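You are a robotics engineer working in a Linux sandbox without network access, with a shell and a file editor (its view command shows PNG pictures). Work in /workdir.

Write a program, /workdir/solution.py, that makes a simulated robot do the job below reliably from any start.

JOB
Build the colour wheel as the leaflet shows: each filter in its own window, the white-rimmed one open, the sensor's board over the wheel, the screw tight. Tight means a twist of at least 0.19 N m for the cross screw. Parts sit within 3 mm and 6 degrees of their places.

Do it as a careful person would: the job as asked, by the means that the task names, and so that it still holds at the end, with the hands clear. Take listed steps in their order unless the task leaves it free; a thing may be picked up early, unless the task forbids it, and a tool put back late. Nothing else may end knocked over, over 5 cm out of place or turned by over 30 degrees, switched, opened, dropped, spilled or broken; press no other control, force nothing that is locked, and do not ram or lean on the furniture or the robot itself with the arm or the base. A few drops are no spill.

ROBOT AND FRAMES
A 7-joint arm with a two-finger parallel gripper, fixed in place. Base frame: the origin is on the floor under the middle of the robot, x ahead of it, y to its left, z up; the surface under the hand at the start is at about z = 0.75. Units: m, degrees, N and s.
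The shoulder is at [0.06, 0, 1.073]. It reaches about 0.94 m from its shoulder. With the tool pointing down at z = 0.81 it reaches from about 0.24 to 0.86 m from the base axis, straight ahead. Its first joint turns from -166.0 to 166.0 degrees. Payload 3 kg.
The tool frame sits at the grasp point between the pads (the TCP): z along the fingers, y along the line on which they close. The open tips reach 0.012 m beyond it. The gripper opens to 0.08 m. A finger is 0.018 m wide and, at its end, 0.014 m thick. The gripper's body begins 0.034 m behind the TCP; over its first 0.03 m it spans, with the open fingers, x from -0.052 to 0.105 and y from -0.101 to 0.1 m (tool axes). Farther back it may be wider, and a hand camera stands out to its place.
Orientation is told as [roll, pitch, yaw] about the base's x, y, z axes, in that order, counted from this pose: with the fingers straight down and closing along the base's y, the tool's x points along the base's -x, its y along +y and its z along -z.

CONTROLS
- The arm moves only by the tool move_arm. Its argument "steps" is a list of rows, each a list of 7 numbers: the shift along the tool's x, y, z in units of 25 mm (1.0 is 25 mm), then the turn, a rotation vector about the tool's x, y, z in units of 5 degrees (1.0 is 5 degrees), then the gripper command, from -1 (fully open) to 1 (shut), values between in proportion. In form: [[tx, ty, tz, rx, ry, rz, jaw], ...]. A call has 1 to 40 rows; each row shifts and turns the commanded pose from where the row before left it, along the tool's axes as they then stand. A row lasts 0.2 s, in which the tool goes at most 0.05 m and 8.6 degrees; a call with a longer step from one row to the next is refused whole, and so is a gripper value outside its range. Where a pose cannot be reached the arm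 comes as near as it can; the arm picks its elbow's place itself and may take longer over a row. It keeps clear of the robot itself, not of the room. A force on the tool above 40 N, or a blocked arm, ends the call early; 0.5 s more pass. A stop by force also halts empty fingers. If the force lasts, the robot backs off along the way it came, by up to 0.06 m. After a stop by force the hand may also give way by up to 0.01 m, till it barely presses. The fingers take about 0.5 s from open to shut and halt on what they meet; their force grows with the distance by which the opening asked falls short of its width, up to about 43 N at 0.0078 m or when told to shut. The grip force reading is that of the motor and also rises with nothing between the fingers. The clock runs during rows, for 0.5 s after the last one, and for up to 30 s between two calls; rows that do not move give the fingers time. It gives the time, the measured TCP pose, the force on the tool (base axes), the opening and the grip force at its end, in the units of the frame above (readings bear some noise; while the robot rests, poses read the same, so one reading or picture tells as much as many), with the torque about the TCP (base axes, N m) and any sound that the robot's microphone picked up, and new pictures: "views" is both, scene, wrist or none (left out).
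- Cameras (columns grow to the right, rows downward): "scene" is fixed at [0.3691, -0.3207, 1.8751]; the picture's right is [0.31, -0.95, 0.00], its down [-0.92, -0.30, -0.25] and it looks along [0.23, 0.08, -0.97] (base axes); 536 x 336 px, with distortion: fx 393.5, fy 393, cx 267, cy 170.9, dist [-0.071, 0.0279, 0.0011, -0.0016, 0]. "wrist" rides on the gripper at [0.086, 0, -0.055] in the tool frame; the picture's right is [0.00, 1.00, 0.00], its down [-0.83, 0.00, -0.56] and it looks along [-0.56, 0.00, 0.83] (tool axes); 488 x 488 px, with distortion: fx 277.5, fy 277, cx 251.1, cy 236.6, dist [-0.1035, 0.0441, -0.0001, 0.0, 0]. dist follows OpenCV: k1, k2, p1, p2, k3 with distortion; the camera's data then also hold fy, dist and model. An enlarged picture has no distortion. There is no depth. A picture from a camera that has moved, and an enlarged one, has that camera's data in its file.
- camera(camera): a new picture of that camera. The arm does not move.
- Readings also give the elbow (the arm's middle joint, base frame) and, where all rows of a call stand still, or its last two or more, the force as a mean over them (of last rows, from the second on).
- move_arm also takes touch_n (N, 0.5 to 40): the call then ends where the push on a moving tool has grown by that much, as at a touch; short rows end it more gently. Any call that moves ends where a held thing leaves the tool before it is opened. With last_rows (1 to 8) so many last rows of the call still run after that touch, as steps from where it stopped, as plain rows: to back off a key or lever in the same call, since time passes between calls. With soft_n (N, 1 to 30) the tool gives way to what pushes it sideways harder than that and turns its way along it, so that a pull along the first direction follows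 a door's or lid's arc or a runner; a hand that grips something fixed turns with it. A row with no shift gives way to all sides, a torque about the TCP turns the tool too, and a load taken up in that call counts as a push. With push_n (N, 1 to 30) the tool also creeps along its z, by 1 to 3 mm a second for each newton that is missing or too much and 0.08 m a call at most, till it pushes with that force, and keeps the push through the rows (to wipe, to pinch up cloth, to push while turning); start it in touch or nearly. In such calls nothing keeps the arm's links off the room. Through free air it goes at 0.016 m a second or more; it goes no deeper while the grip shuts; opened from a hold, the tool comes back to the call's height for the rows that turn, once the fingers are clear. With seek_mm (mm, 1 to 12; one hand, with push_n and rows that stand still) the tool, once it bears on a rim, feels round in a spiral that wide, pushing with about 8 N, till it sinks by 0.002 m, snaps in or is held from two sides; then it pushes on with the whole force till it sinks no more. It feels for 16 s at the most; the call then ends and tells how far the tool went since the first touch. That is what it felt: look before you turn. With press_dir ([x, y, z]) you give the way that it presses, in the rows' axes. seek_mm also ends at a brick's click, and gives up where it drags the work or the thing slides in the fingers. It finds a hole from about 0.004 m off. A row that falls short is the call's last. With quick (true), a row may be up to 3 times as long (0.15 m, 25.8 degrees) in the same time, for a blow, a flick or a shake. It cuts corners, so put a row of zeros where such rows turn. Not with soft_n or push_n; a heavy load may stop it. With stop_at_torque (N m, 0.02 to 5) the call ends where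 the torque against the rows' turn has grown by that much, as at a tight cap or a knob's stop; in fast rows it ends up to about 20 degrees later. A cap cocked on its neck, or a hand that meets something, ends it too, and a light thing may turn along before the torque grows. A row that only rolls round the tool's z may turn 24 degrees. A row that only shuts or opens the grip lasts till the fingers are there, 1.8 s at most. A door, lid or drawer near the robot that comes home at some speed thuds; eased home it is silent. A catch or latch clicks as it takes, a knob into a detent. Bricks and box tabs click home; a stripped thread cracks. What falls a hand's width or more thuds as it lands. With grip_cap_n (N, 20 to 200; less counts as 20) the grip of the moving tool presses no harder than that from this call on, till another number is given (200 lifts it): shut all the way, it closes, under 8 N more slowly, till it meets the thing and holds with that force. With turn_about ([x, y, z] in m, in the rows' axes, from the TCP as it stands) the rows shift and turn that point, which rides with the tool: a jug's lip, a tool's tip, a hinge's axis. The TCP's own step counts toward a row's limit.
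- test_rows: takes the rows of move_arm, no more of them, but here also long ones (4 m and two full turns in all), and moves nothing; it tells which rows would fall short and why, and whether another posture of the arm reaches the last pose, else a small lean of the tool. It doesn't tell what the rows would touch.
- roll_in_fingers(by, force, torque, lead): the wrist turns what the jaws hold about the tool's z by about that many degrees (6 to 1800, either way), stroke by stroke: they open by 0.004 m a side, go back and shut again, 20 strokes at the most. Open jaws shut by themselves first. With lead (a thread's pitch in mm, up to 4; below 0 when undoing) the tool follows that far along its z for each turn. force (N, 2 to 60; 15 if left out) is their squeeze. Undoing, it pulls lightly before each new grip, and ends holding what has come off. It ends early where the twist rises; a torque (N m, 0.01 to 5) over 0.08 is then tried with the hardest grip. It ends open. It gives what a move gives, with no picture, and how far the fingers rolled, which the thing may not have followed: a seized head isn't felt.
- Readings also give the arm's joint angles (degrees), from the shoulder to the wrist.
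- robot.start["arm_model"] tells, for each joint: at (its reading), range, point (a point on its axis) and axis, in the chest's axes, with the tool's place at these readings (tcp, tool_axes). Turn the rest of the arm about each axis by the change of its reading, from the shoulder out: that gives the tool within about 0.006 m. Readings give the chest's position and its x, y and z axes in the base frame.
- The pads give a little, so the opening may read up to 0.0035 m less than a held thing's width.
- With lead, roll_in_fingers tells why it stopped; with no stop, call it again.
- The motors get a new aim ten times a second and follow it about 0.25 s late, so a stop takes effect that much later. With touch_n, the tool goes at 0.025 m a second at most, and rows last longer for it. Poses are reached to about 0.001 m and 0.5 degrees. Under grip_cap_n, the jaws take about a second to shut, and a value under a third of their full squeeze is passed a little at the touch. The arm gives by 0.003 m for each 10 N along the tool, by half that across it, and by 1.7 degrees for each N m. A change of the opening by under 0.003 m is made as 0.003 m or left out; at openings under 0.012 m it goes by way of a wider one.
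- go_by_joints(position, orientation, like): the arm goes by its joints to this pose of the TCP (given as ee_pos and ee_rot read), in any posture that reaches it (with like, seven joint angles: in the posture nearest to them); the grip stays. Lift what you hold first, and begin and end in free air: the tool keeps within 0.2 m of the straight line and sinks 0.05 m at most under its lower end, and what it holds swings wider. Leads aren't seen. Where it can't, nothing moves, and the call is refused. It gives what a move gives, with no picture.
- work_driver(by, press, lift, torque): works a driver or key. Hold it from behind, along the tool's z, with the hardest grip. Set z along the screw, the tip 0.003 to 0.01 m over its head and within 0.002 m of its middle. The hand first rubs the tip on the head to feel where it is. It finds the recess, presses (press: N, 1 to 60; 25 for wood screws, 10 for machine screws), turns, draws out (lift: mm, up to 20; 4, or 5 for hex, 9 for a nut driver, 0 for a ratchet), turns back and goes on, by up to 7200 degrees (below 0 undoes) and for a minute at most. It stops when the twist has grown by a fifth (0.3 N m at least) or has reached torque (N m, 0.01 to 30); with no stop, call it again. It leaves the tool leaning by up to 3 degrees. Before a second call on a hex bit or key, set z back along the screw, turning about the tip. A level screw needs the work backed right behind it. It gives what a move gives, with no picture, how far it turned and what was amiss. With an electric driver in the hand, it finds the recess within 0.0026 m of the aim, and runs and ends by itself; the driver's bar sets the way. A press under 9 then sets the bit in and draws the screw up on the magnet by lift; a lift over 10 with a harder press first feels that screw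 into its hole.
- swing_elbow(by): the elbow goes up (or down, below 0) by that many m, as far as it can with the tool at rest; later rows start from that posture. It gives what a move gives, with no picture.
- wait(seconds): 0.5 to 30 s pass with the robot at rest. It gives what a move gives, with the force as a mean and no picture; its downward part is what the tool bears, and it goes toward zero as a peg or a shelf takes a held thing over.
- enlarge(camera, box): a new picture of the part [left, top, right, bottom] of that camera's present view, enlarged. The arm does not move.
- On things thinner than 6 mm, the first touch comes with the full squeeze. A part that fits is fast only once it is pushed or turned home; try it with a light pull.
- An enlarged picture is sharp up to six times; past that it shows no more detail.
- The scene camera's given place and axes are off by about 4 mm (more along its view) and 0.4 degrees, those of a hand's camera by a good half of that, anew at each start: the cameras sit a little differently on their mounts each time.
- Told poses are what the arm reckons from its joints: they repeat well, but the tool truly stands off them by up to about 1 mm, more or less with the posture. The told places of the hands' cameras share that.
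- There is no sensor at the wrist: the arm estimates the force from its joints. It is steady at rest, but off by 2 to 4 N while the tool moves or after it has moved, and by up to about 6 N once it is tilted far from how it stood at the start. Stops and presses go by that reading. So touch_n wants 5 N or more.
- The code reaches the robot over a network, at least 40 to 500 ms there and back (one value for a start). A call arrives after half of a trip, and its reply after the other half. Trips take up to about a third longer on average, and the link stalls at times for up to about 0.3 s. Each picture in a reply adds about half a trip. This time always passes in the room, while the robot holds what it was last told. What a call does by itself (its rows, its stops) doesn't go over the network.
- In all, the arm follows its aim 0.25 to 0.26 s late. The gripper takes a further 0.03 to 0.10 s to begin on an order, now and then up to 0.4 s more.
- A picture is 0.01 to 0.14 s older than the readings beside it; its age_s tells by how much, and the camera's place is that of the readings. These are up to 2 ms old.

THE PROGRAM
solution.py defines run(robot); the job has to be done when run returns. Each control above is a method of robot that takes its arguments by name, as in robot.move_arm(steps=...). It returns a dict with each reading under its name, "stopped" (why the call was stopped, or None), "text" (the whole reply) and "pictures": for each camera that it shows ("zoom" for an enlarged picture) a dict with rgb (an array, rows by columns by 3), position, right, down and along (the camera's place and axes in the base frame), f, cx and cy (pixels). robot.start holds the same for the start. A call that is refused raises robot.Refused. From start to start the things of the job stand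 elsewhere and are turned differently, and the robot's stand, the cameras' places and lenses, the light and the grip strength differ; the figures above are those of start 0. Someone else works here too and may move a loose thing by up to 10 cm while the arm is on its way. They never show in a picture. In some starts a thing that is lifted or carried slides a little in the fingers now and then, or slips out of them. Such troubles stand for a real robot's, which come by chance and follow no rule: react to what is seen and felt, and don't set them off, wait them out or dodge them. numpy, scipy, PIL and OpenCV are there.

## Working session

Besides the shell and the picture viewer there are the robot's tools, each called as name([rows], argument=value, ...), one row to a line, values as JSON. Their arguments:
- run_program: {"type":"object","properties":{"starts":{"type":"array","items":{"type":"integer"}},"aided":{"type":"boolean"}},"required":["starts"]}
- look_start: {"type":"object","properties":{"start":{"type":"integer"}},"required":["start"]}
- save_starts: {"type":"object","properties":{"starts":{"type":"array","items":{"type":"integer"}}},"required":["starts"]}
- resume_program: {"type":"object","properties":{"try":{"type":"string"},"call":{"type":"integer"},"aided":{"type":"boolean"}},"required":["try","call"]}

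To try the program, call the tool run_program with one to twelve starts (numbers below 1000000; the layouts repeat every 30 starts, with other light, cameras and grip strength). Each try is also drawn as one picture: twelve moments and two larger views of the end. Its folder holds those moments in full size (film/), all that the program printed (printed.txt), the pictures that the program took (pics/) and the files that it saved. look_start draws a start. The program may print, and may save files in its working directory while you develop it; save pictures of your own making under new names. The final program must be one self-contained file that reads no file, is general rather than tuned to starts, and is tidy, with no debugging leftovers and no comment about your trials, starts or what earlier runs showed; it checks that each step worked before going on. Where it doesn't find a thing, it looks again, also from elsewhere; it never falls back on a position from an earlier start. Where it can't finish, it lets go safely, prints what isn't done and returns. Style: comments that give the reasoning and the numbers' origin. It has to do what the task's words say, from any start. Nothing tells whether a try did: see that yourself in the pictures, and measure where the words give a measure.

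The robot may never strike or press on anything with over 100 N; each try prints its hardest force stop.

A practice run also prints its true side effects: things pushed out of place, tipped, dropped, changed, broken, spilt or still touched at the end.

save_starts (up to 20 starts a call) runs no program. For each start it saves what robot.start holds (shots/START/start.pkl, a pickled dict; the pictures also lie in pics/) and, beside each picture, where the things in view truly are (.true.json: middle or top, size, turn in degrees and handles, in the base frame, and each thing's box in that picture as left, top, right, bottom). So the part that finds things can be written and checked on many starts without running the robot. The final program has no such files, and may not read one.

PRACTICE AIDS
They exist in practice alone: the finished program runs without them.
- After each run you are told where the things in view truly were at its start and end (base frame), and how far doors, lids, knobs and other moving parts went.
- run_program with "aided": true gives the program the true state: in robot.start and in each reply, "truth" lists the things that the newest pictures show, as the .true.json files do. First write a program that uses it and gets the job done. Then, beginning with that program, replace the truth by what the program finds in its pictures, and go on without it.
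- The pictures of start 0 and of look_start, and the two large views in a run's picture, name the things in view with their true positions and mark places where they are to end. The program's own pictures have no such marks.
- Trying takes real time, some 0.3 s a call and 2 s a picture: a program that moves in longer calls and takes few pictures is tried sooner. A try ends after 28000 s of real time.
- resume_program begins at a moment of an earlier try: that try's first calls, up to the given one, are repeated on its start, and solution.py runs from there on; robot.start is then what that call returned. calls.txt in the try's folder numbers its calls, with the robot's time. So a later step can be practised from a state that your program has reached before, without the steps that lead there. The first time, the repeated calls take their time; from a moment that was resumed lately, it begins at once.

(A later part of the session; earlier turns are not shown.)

```bash
cd /workdir && ls && wc -l src/* tmp/*.py && cat build.py && cat src/10_geometry.py src/20_shape.py
```

```text
build.py
pics
runs
shots
solution.py
src
start0
tmp
    80 src/10_geometry.py
   160 src/20_shape.py
   184 src/30_things.py
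   195 src/40_vision.py
   216 src/50_hand.py
   180 src/60_survey.py
   120 src/70_room.py
   400 src/80_job.py
  1532 tmp/_all.py
     7 tmp/cat.py
    56 tmp/dev.py
     4 tmp/ed.py
    18 tmp/fv.py
    24 tmp/lib0.py
    30 tmp/m_base.py
    23 tmp/m_bin.py
    23 tmp/m_drv.py
    37 tmp/m_fing.py
    16 tmp/m_fing2.py
    44 tmp/m_parts.py
    14 tmp/sheet.py
    15 tmp/t_cal.py
    23 tmp/t_fix.py
    12 tmp/tr.py
    24 tmp/tri.py
    12 tmp/tri2.py
     3 tmp/v1.py
    15 tmp/x_drv.py
    14 tmp/x_exp.py
   100 tmp/x_log.py
    26 tmp/x_survey.py
  3607 total
import sys,glob
s=''.join(open(f).read() for f in sorted(glob.glob('/workdir/src/[0-9]*.py'))).rstrip()+'\n'
for f in sys.argv[1:]: s+='\n\n'+open(f).read()
open('/workdir/solution.py','w').write(s); compile(s,'solution.py','exec')
import functools
import itertools

import cv2
import numpy as np
from scipy import ndimage
from scipy.spatial.transform import Rotation

# ----------------------------------------------------------------------------
# Poses. Lengths are in mm and angles in degrees; a pose is a 4 x 4 matrix.
# ----------------------------------------------------------------------------

UP = np.array([0.0, 0.0, 1.0])


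def shift(x=0.0, y=0.0, z=0.0):
    pose = np.eye(4)
    pose[:3, 3] = x, y, z
    return pose


def turn(x=0.0, y=0.0, z=0.0):
    """The pose that turns by a rotation vector."""
    pose = np.eye(4)
    pose[:3, :3] = cv2.Rodrigues(np.radians([float(x), float(y), float(z)]))[0]
    return pose


def nudge(six):
    return shift(*six[:3]) @ turn(*six[3:])


def inv(pose):
    out = np.eye(4)
    out[:3, :3] = pose[:3, :3].T
    out[:3, 3] = -pose[:3, :3].T @ pose[:3, 3]
    return out


def as_six(pose):
    """Shift and rotation vector of a pose: the inverse of nudge."""
    return np.r_[pose[:3, 3], Rotation.from_matrix(pose[:3, :3]).as_rotvec(degrees=True)]


def carry(pose, points):
    return np.asarray(points, float) @ pose[:3, :3].T + pose[:3, 3]


def unit(v):
    return v / np.maximum(np.linalg.norm(v, axis=-1, keepdims=True), 1e-9)


def length(v):
    return float(np.linalg.norm(v))


def wrap(angle, period=360.0):
    return (angle + period / 2) % period - period / 2


def bearing(v):
    return float(np.degrees(np.arctan2(v[1], v[0])))


def heading(angle):
    return np.array([np.cos(np.radians(angle)), np.sin(np.radians(angle)), 0.0])


def yaw_of(pose):
    return bearing(pose[:3, 0])


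def tilt_of(pose):
    return float(np.degrees(np.arccos(np.clip(pose[2, 2], -1, 1))))


def upright(x, y, z, yaw=0.0):
    return shift(x, y, z) @ turn(z=yaw)


# ----------------------------------------------------------------------------
# Shapes: the edges that a thing shows to a camera.
# ----------------------------------------------------------------------------

class Shape:
    """Sampled edges of a thing, and the solids that can hide them."""

    def __init__(self, step):
        self.step = step
        self.points = np.zeros((0, 3))
        self.tangents = np.zeros((0, 3))
        self.rounds = []
        self.prisms = []
        self.flanks = []        # cones and cylinders, whose outline depends on the viewpoint
        self.hulls = []         # the corners of each solid

    def _add(self, points, tangents):
        self.points = np.vstack([self.points, points])
        self.tangents = np.vstack([self.tangents, tangents])
        return self

    def line(self, a, b):
        a, b = np.array(a, float), np.array(b, float)
        n = max(1, int(length(b - a) / self.step))
        along = (np.arange(n)[:, None] + 0.5) / n
        return self._add(a + along * (b - a), np.tile(unit(b - a), (n, 1)))

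    def circle(self, r, z, at=(0, 0), arc=(0, 360)):
        a = np.linspace(*np.radians(arc), max(14, int(2 * np.pi * r / self.step)), endpoint=False)
        return self._add(np.c_[at[0] + r * np.cos(a), at[1] + r * np.sin(a), z + 0 * a],
                         np.c_[-np.sin(a), np.cos(a), 0 * a])

    def loop(self, corners, z):
        for a, b in zip(corners, np.roll(corners, -1, axis=0)):
            self.line([*a, z], [*b, z])
        return self

    def cylinder(self, r, z0, z1, at=(0, 0), bores=(), top=True, foot=True, flare=0.0):
        """An upright cylinder, wider at its top by the flare. A bore is a radius and a place."""
        at = np.array(at, float)
        self.rounds.append((at, min(r, r + flare), bores, z0, z1))
        self.flanks.append((at, r, flare / (z1 - z0), z0, z1))
        self.hulls.append(np.array([[*(at + radius * heading(a)[:2]), z] for a in range(0, 360, 20)
                                    for radius, z in ((r, z0), (r + flare, z1))]))
        if top:
            self.circle(r + flare, z1, at)
        if foot:
            self.circle(r, z0, at)
        return self

    def prism(self, corners, z0, z1, top=True, foot=True, sides=True):
        """A convex outline, given anticlockwise, drawn up from z0 to z1."""
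        corners = np.array(corners, float)
        side = unit(np.roll(corners, -1, axis=0) - corners)
        normals = np.c_[side[:, 1], -side[:, 0]]
        self.prisms.append((normals, (normals * corners).sum(1), z0, z1))
        self.hulls.append(np.array([[*corner, z] for corner in corners for z in (z0, z1)]))
        if top:
            self.loop(corners, z1)
        if foot:
            self.loop(corners, z0)
        for corner in corners if sides else []:
            self.line([*corner, z0], [*corner, z1])
        return self

    def bounds(self):
        """The corners of a box round all the solids."""
        corners = np.vstack(self.hulls)
        return np.array(list(itertools.product(*zip(corners.min(0), corners.max(0)))))

    def hides(self, points, eye, skin=0.08):
        """Which points lie behind a solid, as seen from the eye.

        The solids are shrunk by the skin, so that no edge hides itself.
        """
        ray = unit(eye - points)
        ray = np.where(np.abs(ray) < 1e-6, 1e-6, ray)
        hidden = np.zeros(len(points), bool)

        def between(z0, z1):
            t = (np.array([[z0 + skin], [z1 - skin]]) - points[:, 2]) / ray[:, 2]
            return np.maximum(t.min(0), 0), t.max(0)

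        def within(at, r):
            d, v = points[:, :2] - at, ray[:, :2]
            a, b = (v * v).sum(1), (d * v).sum(1)
            root = np.sqrt(np.maximum(b * b - a * ((d * d).sum(1) - r * r), 0))
            return (-b - root) / a, (-b + root) / a

        for at, r, bores, z0, z1 in self.rounds:
            (near, far), (enter, leave) = between(z0, z1), within(at, r - skin)
            near, far = np.maximum(near, enter), np.minimum(far, leave)
            hit = near < far
            for bore, middle in bores:
                enter, leave = within(middle, bore + skin)
                hit &= (near < enter) | (far > leave)
            hidden |= hit
        for normals, offsets, z0, z1 in self.prisms:
            near, far = between(z0, z1)
            rate = ray[:, :2] @ normals.T
            t = (offsets - skin - points[:, :2] @ normals.T) / np.where(rate == 0, 1e-9, rate)
            hidden |= (np.maximum(near, np.where(rate < 0, t, -np.inf).max(1))
                       < np.minimum(far, np.where(rate >= 0, t, np.inf).min(1)))
        return hidden

    def edges(self, eye):
        """All edge points and tangents, with the flanks of the cylinders."""
        points, tangents = [self.points], [self.tangents]
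        for at, r, slope, z0, z1 in self.flanks:
            d = eye[:2] - at
            cos = (r + slope * (eye[2] - z0)) / max(length(d), 1e-6)
            n = max(1, int(1.5 * (z1 - z0) / self.step))
            up = (z1 - z0) * (np.arange(n)[:, None] + 0.5) / n
            for side in (-1, 1) if abs(cos) < 1 else ():
                out = heading(bearing(d) + side * np.degrees(np.arccos(cos)))
                points.append([*at, z0] + r * out + up * (UP + slope * out))
                tangents.append(np.tile(unit(UP + slope * out), (n, 1)))
        return np.vstack(points), np.vstack(tangents)

    def distance(self, points):
        """How far each point is from the solids, at least; below zero inside them."""
        xy, z = points[:, :2], points[:, 2]
        solids = [(np.hypot(*(xy - at).T) - r, z0, z1) for at, r, _, z0, z1 in self.rounds]
        solids += [((normals @ xy.T - offsets[:, None]).max(0), z0, z1)
                   for normals, offsets, z0, z1 in self.prisms]
        return np.min([np.maximum(aside, np.maximum(z0 - z, z - z1))
                       for aside, z0, z1 in solids], axis=0)


def rectangle(x0, x1, y0, y1, cut=0.0):
    """Corners of a rectangle, anticlockwise, with its corners cut off if asked."""
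    if not cut:
        return [(x0, y0), (x1, y0), (x1, y1), (x0, y1)]
    return [(x0 + cut, y0), (x1 - cut, y0), (x1, y0 + cut), (x1, y1 - cut),
            (x1 - cut, y1), (x0 + cut, y1), (x0, y1 - cut), (x0, y0 + cut)]


def ring(r, z, at=(0, 0)):
    """Twelve points on a level circle."""
    return np.array([r * heading(a) + [*at, z] for a in range(15, 360, 30)])


def boxes_shape(boxes):
    shape = Shape(5.0)
    for x, y, z in boxes:
        shape.prism(rectangle(*x, *y), *z, top=False, sides=False)
    return shape


def boxes_cloud(boxes, spacing):
    """Points on the boxes' faces."""
    clouds = []
    for ranges in boxes:
        ticks = [np.linspace(a, b, int((b - a) / spacing) + 2) for a, b in ranges]
        points = np.stack(np.meshgrid(*ticks), -1).reshape(-1, 3)
        clouds.append(points[((points == points[0]) | (points == points[-1])).any(1)])
    return np.vstack(clouds)
```

```bash
cd /workdir && cat src/30_things.py
```

```text
# ----------------------------------------------------------------------------
# The things of the job. Their sizes were measured with the hand camera. Each
# has its origin under its middle, on the face that it stands on.
# ----------------------------------------------------------------------------

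TABLE = 750.0

# The stand's frame: origin on the table under the shaft, x to the right and y
# to the back as in the leaflet's view from above.
PLATE_TOP, FLAT_TOP, SHAFT_TOP, PIN_TOP = 45.0, 71.0, 82.0, 53.0
PLATE = rectangle(-80, 130, -78, 78, 8)
PINS = [(85, -14), (85, -2), (87, 34), (119, 66)]
WINDOW_CIRCLE = 50.0
# Anticlockwise from the white-rimmed window, as the leaflet has them.
COLOURS = ["red", "orange", "yellow", "green", "teal", "blue", "purple", "pink"]


def window(k):
    """Middle of the wheel's k-th window; the white-rimmed one, 0, faces the shaft's flat."""
    return WINDOW_CIRCLE * heading(-90 + 40 * k)[:2]


def stand_shape():
    shape = Shape(2.5).prism(PLATE, PLATE_TOP - 3, PLATE_TOP, sides=False)
    shape.step = 1.2
    shape.circle(12, PLATE_TOP, window(0))
    for at in [(120, -67), (-70, -67), (-70, 67), (55, 67)]:
        shape.cylinder(4.2, PLATE_TOP, PLATE_TOP + 1.8, at, foot=False)
    for at in PINS:
        shape.cylinder(1.52, PLATE_TOP, PIN_TOP - 0.7, at)
    shape.cylinder(6.9, PLATE_TOP, FLAT_TOP, top=False, foot=False)
    shape.cylinder(4.15, FLAT_TOP, SHAFT_TOP - 0.4, foot=False).circle(2.7, SHAFT_TOP)
    return shape


def wheel_shape():
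    bores = [(12.3, window(k)) for k in range(9)]
    shape = Shape(2.0).cylinder(69, 0, 4, bores=bores).circle(17.05, 4.1, window(0))
    for r, at in bores:
        shape.circle(r, 3.1, at).circle(r, 1.0, at)
    shape.step = 1.0
    shape.cylinder(14, 4.6, 14.5).cylinder(13.5, 14.5, 15, foot=False)
    return shape.circle(7.3, 15, arc=(-45, 225)).line([-4.5, -5.4, 15], [4.5, -5.4, 15])


def spacer_shape():
    shape = Shape(0.9).cylinder(12, 0.5, 11.5, bores=[(7.8, (0, 0))])
    shape.cylinder(11.5, 11.5, 12, bores=[(8.3, (0, 0))], foot=False)
    return shape.circle(8.3, 12).circle(7.3, 11).circle(7.3, 1)


def fan_shape():
    shape = Shape(1.2).prism(rectangle(-20.5, 20.5, -20.5, 20.5, 2), 0, 15, foot=True)
    for at in rectangle(-16, 16, -16, 16):
        shape.circle(2.1, 15, at)
    return shape.circle(17.3, 15).circle(7, 14.5)


def sensor_shape():
    """The origin is between its two pin holes; the board overhangs towards -x."""
    shape = Shape(0.9).prism(rectangle(-9, 9, -12, 12, 2), 0, 10.4, top=False, foot=True)
    shape.prism(rectangle(-8.85, 8.85, -11.9, 11.9), 10.4, 21.8, top=False, foot=True)
    shape.prism(rectangle(-18.25, 8.95, -12, 12), 21.8, 23.6, foot=True)
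    shape.prism(rectangle(0, 6.05, -8, 8), 23.6, 27.9, foot=True)
    return shape.prism(rectangle(-17.6, -12.65, -3, 3), 23.6, 25, foot=True)


def driver_shape():
    """The origin is its tip. The handle's six-sided middle has no outline of fixed width."""
    shape = Shape(1.0).cylinder(1, 0, 5, flare=2, top=False, foot=False)
    shape.cylinder(3, 5, 88, top=False, foot=False).cylinder(12.3, 91, 110, flare=-1.2, top=False)
    shape.prism(ring(15, 0)[:, :2], 125, 177, top=False, foot=False, sides=False)
    return shape.cylinder(12.6, 185, 189.3, flare=-1.1, foot=False)


def box(x, y, z):
    return Shape(3.0).prism(rectangle(-x / 2, x / 2, -y / 2, y / 2), 0, z, foot=True)


STAND = stand_shape()
# The board with its two tabs, and the space between it and the plate.
FOOT = (Shape(3.0).prism(rectangle(-90, 140, -85, 85), 0, 10).prism(PLATE, 10, PLATE_TOP - 3)
        .prism(rectangle(-112, 162, -12, 12), 0, 6))
HOLDER = Shape(1.5).prism(rectangle(-26, 26, -20, 20, 2), 0, 16, sides=False).circle(2.85, 16)
BLOCK = box(105, 70, 70).circle(5.3, 70)
BLOCK_WITH_DRIVER = box(105, 70, 70).cylinder(14, 95, 196)
BIN = box(260, 170, 110)
LEAFLET = Shape(5.0).prism(rectangle(-210, 210, 0, 323), -30, 0, foot=False, sides=False)
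LEAFLET_SLOPE = shift(z=2) @ turn(x=60)


def hsv(rgb):
    """Hue in degrees, saturation and value from 0 to 1."""
    rgb = np.asarray(rgb, np.float32) / 255
    out = cv2.cvtColor(rgb.reshape(1, -1, 3), cv2.COLOR_RGB2HSV).reshape(rgb.shape)
    return out[..., 0], out[..., 1], out[..., 2]


def coloured(middle, spread, least, most=1.0):
    """A test for a range of hue and of saturation."""
    return lambda hue, saturation, value: ((np.abs(wrap(hue - middle)) < spread) & (value > 0.06)
                                           & (saturation > least) & (saturation <= most))


def is_pale(hue, saturation, value):
    # Glare makes the green table pale too, so greenish things must be nearly grey.
    return (saturation < np.where(np.abs(hue - 155) < 45, 0.17, 0.33)) & (value > 0.2)


def is_dark(hue, saturation, value):
    return (value < 0.15) | ((value < 0.45) & (saturation < 0.3))


is_table = coloured(155, 35, 0.2)
is_wood = coloured(26, 16, 0.35)
is_brass = coloured(45, 18, 0.35)
is_board = coloured(140, 35, 0.25)
FILTER_TESTS = {"red": coloured(358, 13, 0.55), "orange": coloured(27, 13, 0.5),
                "yellow": coloured(54, 14, 0.5), "green": coloured(125, 20, 0.45),
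                "teal": coloured(180, 17, 0.55), "blue": coloured(227, 20, 0.5),
                "purple": coloured(275, 22, 0.45), "pink": coloured(329, 22, 0.2, 0.7)}


class Part:
    """A part: how it looks, where it is gripped and where it goes.

    paint: points on it, each group with the test that its colour passes.
    width, tips: it is gripped across this width (along its y), with the
        fingertips this high above its foot.
    seat: its place in the stand's frame.
    entry, clear: how far above the seat it can first catch on something, and
        from where on it is free to move sideways.
    period: the turn after which it fits again; 0 if it is round.
    faces: the turn after which it can be gripped again; 0 if it is round there.
    """

    def __init__(self, name, shape, paint, width, tips, seat, entry, clear, period=0, faces=0):
        self.name, self.shape, self.paint = name, shape, paint
        self.width, self.tips, self.period, self.faces = width, tips, period, faces
        self.seat, self.entry, self.clear = shift(*seat), entry, clear
        self.turns = [turn(z=yaw) for yaw in range(0, 360, period or 10)]
        self.corners = np.vstack(shape.hulls)
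        self.cloud = boxes_cloud([shape.bounds[[0, -1]].T], 10)
        self.height = self.corners[:, 2].max()
        self.radius = np.hypot(*self.corners[:, :2].T).max()
        self.middle = UP * self.height / 2
        self.extent = np.hypot(self.radius, self.height / 2)
        # The diameter of a disc as large as the part looks from some 20 degrees aside.
        area = cv2.contourArea(cv2.convexHull(self.corners[:, :2].astype(np.float32)))
        self.size = np.sqrt(4 / np.pi * (area + 0.35 * self.height * np.sqrt(area)))


SPACER = Part("shaft spacer", spacer_shape(), [(ring(10, 12), is_pale)],
              width=24, tips=2.5, seat=(0, 0, PLATE_TOP), entry=26, clear=37)
WHEEL = Part("wheel disc", wheel_shape(),
             [(ring(30, 4), is_dark), (ring(15, 4, window(0)), is_pale)],
             width=28, tips=6, seat=(0, 0, 57), entry=14, clear=25, period=360)
FILTER_SHAPE = Shape(0.9).cylinder(14, 6, 15.5).cylinder(12, 1.2, 6, top=False).circle(11.15, 16)
FILTERS = {colour: Part(colour + " filter", FILTER_SHAPE, [(ring(7, 15.6), FILTER_TESTS[colour])],
                        width=28, tips=7.5, seat=(*window(k + 1), 55), entry=6, clear=17)
           for k, colour in enumerate(COLOURS)}
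DISC = Part("retaining disc",
            Shape(1.2).cylinder(38.5, 0, 1.5).cylinder(12, 1.7, 11)
            .cylinder(11.5, 11, 11.5, foot=False).circle(4.45, 11.5),
            [(ring(27, 1.5), is_pale), (ring(8, 11.5), is_brass)],
            width=24, tips=3.5, seat=(0, 0, 72), entry=10, clear=10)
SCREW = Part("cross screw",
             Shape(0.4).cylinder(5.5, 13.9, 16.8).cylinder(3, 1.2, 13.9, top=False).circle(4.4, 18),
             [(ring(3.8, 18), is_pale)],
             width=11, tips=12, seat=(0, 0, 75), entry=7, clear=9)
FAN = Part("cooling fan", fan_shape(), [(ring(19, 15), is_dark), (ring(4, 15), is_pale)],
           width=41, tips=3.5, seat=(103, 50, PLATE_TOP), entry=8, clear=8, period=90, faces=90)
SENSOR = Part("home sensor", sensor_shape(),
              [(ring(1.5, 28, (3, 0)), is_pale), (ring(2.5, 23.6, (-9, 0)), is_board)],
              width=24, tips=8, seat=(85, -8, PLATE_TOP), entry=8, clear=8, period=360, faces=180)
DRIVER = Part("screwdriver", driver_shape(), [(ring(8, 190), is_wood)],
              width=30, tips=155, seat=(0, 0, 6), entry=64, clear=64)      # seated in its block
# The leaflet's steps 2 to 8.
PARTS = [SPACER, WHEEL,
         *(FILTERS[colour] for colour in ("green", "yellow", "orange", "red")),
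         *(FILTERS[colour] for colour in ("pink", "purple", "blue", "teal")),
         DISC, SCREW, FAN, SENSOR]
```

```bash
cd /workdir && cat src/40_vision.py src/50_hand.py
```

```text
# ----------------------------------------------------------------------------
# Pictures, and fitting shapes to them.
# ----------------------------------------------------------------------------

def told_pose(picture):
    """The camera's pose as told: x right, y down, z along the view."""
    pose = shift(*(1000 * np.asarray(picture["position"])))
    u, _, vt = np.linalg.svd(np.c_[picture["right"], picture["down"], picture["along"]])
    pose[:3, :3] = u @ vt
    return pose


class View:
    """An enlarged picture (these have no distortion) with its camera."""

    def __init__(self, picture, correction):
        self.told = told_pose(picture)
        self.pose = self.told @ correction
        self.f = picture["f"]
        self.centre = np.array([picture["cx"], picture["cy"]])
        self.rgb = np.asarray(picture["rgb"], np.uint8)
        self.size = np.array(self.rgb.shape[1::-1])
        # The root lifts edges among dark things to the weight of bright ones.
        self.tone = 16 * np.sqrt(self.rgb.astype(np.float32) + 8)
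        self.blockers = []          # (shape, pose) of what stands in the way
        self.open = np.pad(np.ones(self.size[::-1] - 4, bool), 2)   # pixels that show the room
        self._blurred = {}

    @property
    def eye(self):
        return self.pose[:3, 3]

    def project(self, points):
        local = carry(inv(self.pose), points)
        return self.centre + self.f * local[..., :2] / np.maximum(local[..., 2:], 1.0)

    def on_plane(self, pixels, z):
        flat = (np.asarray(pixels, float) - self.centre) / self.f
        ray = flat @ self.pose[:3, :2].T + self.pose[:3, 2]
        return self.eye + ray * (z - self.eye[2]) / np.minimum(ray[..., 2:], -1e-3)

    def scale(self, point):
        """Pixels per mm at a point."""
        return self.f / max(1.0, (point - self.eye) @ self.pose[:3, 2])

    def blurred(self, sigma):
        sigma = round(sigma, 1)
        if sigma not in self._blurred:
            self._blurred[sigma] = cv2.GaussianBlur(self.tone, (0, 0), sigma)
        return self._blurred[sigma]

    def shows(self, points, border=4):
        pixels = self.project(points)
        seen = ((pixels > border) & (pixels < self.size - 1 - border)).all(1)
        for shape, pose in self.blockers:
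            back = inv(pose)
            seen &= ~shape.hides(carry(back, points), carry(back, self.eye), skin=-0.4)
        return seen

    def outline(self, shape, pose):
        """Visible edge points in the shape's frame, their pixels and the normals there."""
        eye = carry(inv(pose), self.eye)
        points, tangents = shape.edges(eye)
        keep = ~shape.hides(points, eye) & self.shows(carry(pose, points))
        points, tangents = points[keep], tangents[keep]
        pixels = self.project(carry(pose, points))
        along = self.project(carry(pose, points + 0.05 * tangents)) - pixels
        # An edge seen end on has no direction in the picture.
        keep = np.linalg.norm(along, axis=1) > 0.0125 * self.scale(pose[:3, 3])
        along = unit(along[keep])
        return points[keep], pixels[keep], np.c_[-along[:, 1], along[:, 0]]

    def silhouette(self, shape, pose):
        mask = np.zeros(self.open.shape, np.uint8)
        for corners in shape.hulls:
            pixels = self.project(carry(pose, corners)).clip(-9000, 9000)
            cv2.fillConvexPoly(mask, cv2.convexHull((8 * pixels).astype(np.int32)), 1, shift=3)
        return mask.view(bool)

    def colour(self, points):
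        """Median colour at those of the points that are in view, or None."""
        points = points[self.shows(points)]
        if len(points) < 3:
            return None
        return np.median(sample(self.rgb, self.project(points)[None])[0], axis=0)


def sample(image, pixels):
    pixels = pixels.astype(np.float32)
    return cv2.remap(image, pixels[..., 0], pixels[..., 1], cv2.INTER_LINEAR,
                     borderMode=cv2.BORDER_REPLICATE)


def find_edges(view, pixels, normals, reach):
    """Offset of the best edge along each normal (pixels) and its weight, 0 to 1."""
    sigma = max(0.8, reach / 6)
    step = sigma / 2
    offsets = step * np.arange(-int(reach / step) - 3, int(reach / step) + 4)
    line = pixels[:, None] + offsets[None, :, None] * normals[:, None]
    aside = 1.3 * sigma * np.c_[normals[:, 1], -normals[:, 0]][:, None]
    profile = sum(sample(view.blurred(sigma), line + k * aside) for k in (-1, 0, 1)) / 3
    slope = np.sqrt(((profile[:, 4:] - profile[:, :-4]) ** 2).mean(2))
    before, here, after, offsets = slope[:, :-2], slope[:, 1:-1], slope[:, 2:], offsets[3:-3]
    peak = (here >= before) & (here > after)
    best = (peak * np.sqrt(here) * np.exp(-(offsets / reach) ** 2)).argmax(1)
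    a, b, c, peak = (v[np.arange(len(best)), best] for v in (before, here, after, peak))
    fine = np.clip(0.5 * (a - c) / np.minimum(a - 2 * b + c, -1e-6), -1, 1)
    # Grain makes steps of up to about 2 tone values; real edges make 5 and more.
    return offsets[best] + step * fine, peak * np.clip((b - 1.5) / 5, 0, 1)


def fit(views, shape, pose, slack, reach=2.0, pivot=(0, 0, 0)):
    """Draw a shape onto the edges in the views, from up to `reach` mm off.

    `slack` tells how far the pose may plausibly move in each of its own six
    directions (mm and degrees, turning about the pivot; 0 holds it).
    Gives the pose and the share of the visible outline that was found.
    """
    slack = np.array(slack, float)
    free = slack > 0
    moved = np.zeros(6)
    finest = 1.6 / max(view.scale(carry(pose, pivot)) for view in views)
    share = 0.0
    for mm in [reach] + list(np.geomspace(max(reach, finest), finest, 6)) + [finest]:
        rows, gaps, weights, spans = [], [], [], []
        for view in views:
            points, pixels, normals = view.outline(shape, pose)
            if len(points) < 8:
                continue
            span = max(2.0, mm * view.scale(carry(pose, pivot)))
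            gap, weight = find_edges(view, pixels, normals, span)
            to_camera = inv(view.pose) @ pose
            local = carry(to_camera, points)
            pull = np.c_[normals, -(normals * local[:, :2]).sum(1) / local[:, 2]]
            pull = pull * view.f / local[:, 2:] @ to_camera[:3, :3]
            rows.append(np.c_[pull, np.radians(np.cross(points - pivot, pull))])
            gaps.append(gap)
            weights.append(weight)
            spans.append(np.full(len(gap), span))
        if not rows:
            return pose, 0.0
        rows, gaps, weights, spans = (np.concatenate(v) for v in (rows, gaps, weights, spans))
        change = np.zeros(6)
        for _ in range(3):
            rest = gaps - rows @ change
            weight = weights / (1 + (rest / (0.3 * spans)) ** 2) / (0.5 * spans) ** 2
            a = rows[:, free]
            change[free] = np.linalg.solve(
                a.T @ (a * weight[:, None]) + np.diag(slack[free] ** -2.0),
                a.T @ (weight * gaps) - moved[free] / slack[free] ** 2)
        moved += change
        pose = pose @ shift(*pivot) @ nudge(change) @ inv(shift(*pivot))
        share = float(np.mean(np.minimum(1, 2 * weights) * (np.abs(gaps - rows @ change) < 1.2)))
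    return pose, share


def best_fit(views, shape, guesses, *settings, **named):
    return max((fit(views, shape, guess, *settings, **named) for guess in guesses),
               key=lambda item: item[1], default=(None, 0.0))


def search(view, shape, poses, offsets, step, count=3):
    """Try the poses at all the offsets, which lie `step` mm apart, and give the best.

    A pose scores by how well the picture's edges run along the shape's own.
    """
    sigma = max(0.8, 0.5 * step * view.scale(poses[0][:3, 3]))
    dx, dy = (cv2.Sobel(view.blurred(sigma), cv2.CV_32F, *order) * sigma / 8
              for order in ((1, 0), (0, 1)))
    # Edge directions as doubled angles, so that dark to light equals light to dark.
    strength = (dx * dx + dy * dy).mean(2)
    field = np.dstack([(dx * dx - dy * dy).mean(2), 2 * (dx * dy).mean(2)])
    field /= ((strength + 16) ** 0.8)[..., None]
    scored = []
    for pose in poses:
        points, _, normals = view.outline(shape, pose)
        if len(points) < 20:
            continue
        some = np.linspace(0, len(points) - 1, min(len(points), 200)).astype(int)
        (nx, ny), points = normals[some].T, carry(pose, points[some])
        met = sample(field, view.project(points + offsets[:, None]).clip(-9, 9999))
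        score = (met[..., 0] * (nx * nx - ny * ny) + met[..., 1] * 2 * nx * ny).mean(1)
        for _ in range(count):
            best = score.argmax()
            scored.append((score[best], shift(*offsets[best]) @ pose))
            score[np.linalg.norm(offsets - offsets[best], axis=1) < 2.5 * step] = -9
    return [pose for _, pose in sorted(scored, key=lambda item: -item[0])[:count]]


def grid(span, step, axes=np.eye(3)[:2]):
    """Offsets of up to `span` along each of the axes."""
    ticks = step * np.arange(-int(span / step), int(span / step) + 1)
    return np.array(list(itertools.product(ticks, repeat=len(axes)))) @ axes


# ----------------------------------------------------------------------------
# The arm and its camera.
# ----------------------------------------------------------------------------

FINGERS_DOWN = np.diag([-1.0, 1.0, -1.0, 1.0])
TIP = 11.8              # the fingertips reach this far beyond the TCP
HEEL = -5.7             # and the pads begin here
PAD = 9.0               # half of a finger's width
PADS = UP * (TIP + HEEL) / 2      # between the pads' middles
FULL_GAP = 80.0
STICTION = np.array([0.4, 0.4, 0.4, 0.2, 0.2, 0.2])
TWIST_LIMIT = 140.0     # the last joint turns 166 degrees each way, and the elbow uses up some
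# The hand camera in the tool's frame as the robot tells it; calibration corrects it.
TOLD_MOUNT = shift(85.6, 0, -53.75) @ turn(y=-34.22) @ turn(z=90)


class Trouble(Exception):
    """A step has not worked; the message says what was seen or felt."""


def tool_pose(point, yaw, lean=0.0):
    """The camera faces along `yaw`; a lean swings the fingers on in that direction."""
    return shift(*point) @ turn(z=yaw) @ turn(y=-lean) @ FINGERS_DOWN


def lean_of(pose):
    return float(np.degrees(np.arctan2(-pose[2, 0], -pose[2, 2])))


def about_pads(x=0.0, y=0.0, z=0.0):
    return shift(*PADS) @ turn(x, y, z) @ shift(*-PADS)


def swing_of(pose):
    """The shortest turn (a rotation vector) from straight down to the tool's z."""
    axis = np.cross(-UP, pose[:3, 2])
    return unit(axis) * np.degrees(np.arctan2(length(axis), -pose[2, 2]))


def finger_boxes(gap):
    """x, y and z ranges in the tool's frame: the pads, and the fingers that splay behind them."""
    return [(x, sorted(side * (gap / 2 + np.array(y))), z) for side in (-1, 1)
            for x, y, z in [((-PAD, PAD), (0, 14.5), (HEEL, TIP)), ((-10, 10), (8, 21), (-16, HEEL)),
                            ((-11, 11), (14, 27), (-28, -16)), ((-11, 11), (8, 27), (-38, -28))]]


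PALM = ((-21, 21), (-102, 102), (-100, -34))
BODY_BOXES = [PALM,
              ((-30, 30), (-100, 100), (-115, -65)),
              ((-52, -25), (-18, 18), (-88, -46)),      # the box opposite the camera
              ((73, 106), (-15, 15), (-86, -49)),       # the camera
              ((30, 73), (-6, 6), (-100, -68))]         # its bracket


def open_pads():
    """The edges of the fully opened pads that face the camera."""
    shape = Shape(0.5)
    end = 9.2       # their corners are rounded, and so seem to end short of the tips
    for side in (-1, 1):
        inner, outer, heel = side * (FULL_GAP / 2 + np.array([1.5, 9.3, 8.4]))
        for x, z in [(8.9, end), (8.9, HEEL), (-8.9, HEEL)]:
            shape.line([x, inner, z], [x, heel, z])
        shape.line([8.9, outer, end], [8.9, outer, HEEL]).line([3, heel, HEEL], [-8.9, heel, HEEL])
    return shape


class Hand:
    """Moves the tool through poses and takes pictures with its camera."""

    def __init__(self, robot):
        self.robot = robot
        model = robot.start["arm_model"]
        joints = 1000 * np.array(model["point"])
        self.shoulder = joints[0] + 1000 * np.array(robot.start["chest position"])
        self.upper_arm = length(joints[3] - joints[1])
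        self.forearm = length(joints[5] - joints[3])
        to_tcp = 1000 * np.array(model["tcp"]) - joints[5]
        self.wrist_back = float(to_tcp @ model["axis"][6])
        self.wrist_aside = float(np.sqrt(to_tcp @ to_tcp - self.wrist_back ** 2))
        # The last joint turns against the yaw; this yaw is the middle of its range.
        self.easy_twist = -float(np.mean(model["range"][6]))
        self.lens = robot.start["pictures"]["wrist"]
        self.correction = np.eye(4)
        # The told places of tool and camera disagree by about 1 mm, the same all
        # over the table. The camera's are taken, as things are found with them.
        self.offset = np.zeros(3)
        self.opening = FULL_GAP
        self.read(robot.start)
        self.offset = (told_pose(self.lens) - self.pose @ TOLD_MOUNT)[:3, 3]
        self.read(robot.start)
        self.restart_aim()

    def read(self, reply):
        self.reply = reply
        self.pose = shift(*(1000 * np.array(reply["ee_pos"]) + self.offset))
        self.pose[:3, :3] = Rotation.from_euler("xyz", reply["ee_rot"], degrees=True).as_matrix()
        self.pose = self.pose @ FINGERS_DOWN
        self.gap = 1000 * reply["finger_gap"]
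        self.wound = -reply["joint angles"][6] - self.easy_twist
        self.force = np.array(reply.get("mean force", reply["contact_force"]))
        return reply

    def restart_aim(self):
        """After a stop, rows go on from about where the tool stands."""
        self.aim = self.pose.copy()

    def wrist(self, pose):
        """Where the wrist joint is when the arm stretches out to a tool pose."""
        back = pose[:3, 3] - self.wrist_back * pose[:3, 2]
        inward = self.shoulder - back
        return back + self.wrist_aside * unit(inward - (inward @ pose[:3, 2]) * pose[:3, 2])

    def spare_reach(self, pose):
        return self.upper_arm + self.forearm - length(self.wrist(pose) - self.shoulder)

    def twist(self, pose):
        """About how far the last joint is from the middle of its range at a pose."""
        yaw = yaw_of(turn(*-swing_of(pose)) @ pose @ FINGERS_DOWN)
        return wrap(yaw - bearing(pose[:3, 3] - self.shoulder) - self.easy_twist)

    def posed(self, point, twist, swing):
        yaw = twist + self.easy_twist + bearing(point - self.shoulder)
        return shift(*point) @ turn(*swing) @ turn(z=yaw) @ FINGERS_DOWN

    def between(self, start, end, spacing=30.0):
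        """Poses along the straight line, turning the way that the last joint allows."""
        a, b = (np.r_[p[:3, 3], self.twist(p), swing_of(p)] for p in (start, end))
        a[3] = self.wound + wrap(a[3] - self.wound)
        n = int(max(length(b[:3] - a[:3]) / spacing, length(b[3:] - a[3:]) / 16)) + 1
        path = np.linspace(a, b, n + 1)
        out = path[:, :2] - self.shoulder[:2]
        radii = np.linalg.norm(out, axis=1, keepdims=True)
        # The line is bent outwards where it would pass close by the robot's own column.
        path[:, :2] += unit(out) * np.maximum(0, min(400, radii[0, 0], radii[-1, 0]) - radii)
        return [self.posed(v[:3], v[3], v[4:]) for v in path]

    def rows(self, aims):
        jaw = float(1 - 2 * self.opening / FULL_GAP)
        return [[*map(float, as_six(inv(a) @ b) / [25, 25, 25, 5, 5, 5]), jaw]
                for a, b in zip(aims, aims[1:])]

    def can_reach(self, goal):
        reply = self.robot.test_rows(steps=self.rows(self.between(self.aim, goal, 80)))
        return not reply.get("would fall short")

    def move(self, poses, pace=45.0, rest=0, **options):
        """Go through the poses, `pace` mm a row at most, then stand for `rest` rows.

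        Tells whether the tool went all the way.
        """
        aims = [self.aim]
        for pose in poses:
            start, way = aims[-1], as_six(inv(aims[-1]) @ pose)
            n = int(max(length(way[:3]) / pace, length(way[3:]) / 8.4)) + 1
            aims += [start @ nudge(way * (i + 1) / n) for i in range(n)]
        aims += [aims[-1]] * rest
        for first in range(0, len(aims) - 1, 40):
            part = aims[first:first + 41]
            reply = self.read(self.robot.move_arm(steps=self.rows(part), **options))
            self.aim = nudge(as_six(part[-1]))      # keeps rounding errors from piling up
            if reply["stopped"] or "out of reach" in reply["text"]:
                self.restart_aim()
                return False
        if rest and poses:
            # Rows are relative, so the robot's aim drifts from the one reckoned here. At rest
            # the tool is off its aim only by what the joints' friction leaves.
            off = as_six(inv(self.pose) @ self.aim) / 2
            self.aim = self.pose @ nudge(np.clip(off, -STICTION, STICTION))
        return True

    def set_jaw(self, opening, rest=2):
        self.opening = float(np.clip(opening, 0, FULL_GAP))
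        self.move([], rest=rest)

    @property
    def mount(self):
        return TOLD_MOUNT @ self.correction

    def look(self, point=None, radius=None):
        """A picture of the ball of that radius round the point, or of all in view."""
        side = self.lens["rgb"].shape[0]
        middle, half = np.full(2, side / 2), side / 2
        if point is not None:
            x, y, z = carry(inv(self.pose @ self.mount), point)
            z = max(z, 20.0)
            r2 = min((x * x + y * y) / z ** 2, 2.0)
            bend = 1 + self.lens["dist"][0] * r2 + self.lens["dist"][1] * r2 ** 2
            # Enlarging more than six times shows no more detail.
            half = np.clip(self.lens["f"] * radius / z * np.sqrt(1 + r2), side / 12, side / 2)
            middle = [self.lens["cx"], self.lens["cy"]] + self.lens["f"] * bend * np.r_[x, y] / z
            middle = np.clip(middle, half, side - half)
        frame = [float(v) for v in (*(middle - half), *(middle + half))]
        view = View(self.robot.enlarge(camera="wrist", box=frame)["pictures"]["zoom"],
                    self.correction)
        own = boxes_shape(finger_boxes(self.gap) + [((-21, 21), (-102, 102), (-70, -34))])
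        view.blockers.append((own, self.tool_in(view)))
        # The margin covers the camera's misplacement, some 3 mm, before it is calibrated.
        view.open &= ~ndimage.binary_dilation(view.silhouette(own, self.tool_in(view)),
                                              iterations=14)
        return view

    def tool_in(self, view):
        """The tool's pose at the time of a picture."""
        return view.pose @ inv(self.mount)

    def calibrate(self):
        """Find where the camera truly sits, from how it sees the open pads."""
        view, pads = self.look(self.pose[:3, 3], 65), open_pads()
        view.blockers.clear()
        guesses = search(view, pads, [self.tool_in(view)], grid(8, 0.8, view.pose[:3, :3].T), 0.8, 6)
        tool, share = best_fit([view], pads, guesses, [3, 3, 3, 0, 0, 0.3], reach=0.8)
        if share > 0.4:
            self.correction = inv(TOLD_MOUNT) @ inv(tool) @ view.pose
        return share
```

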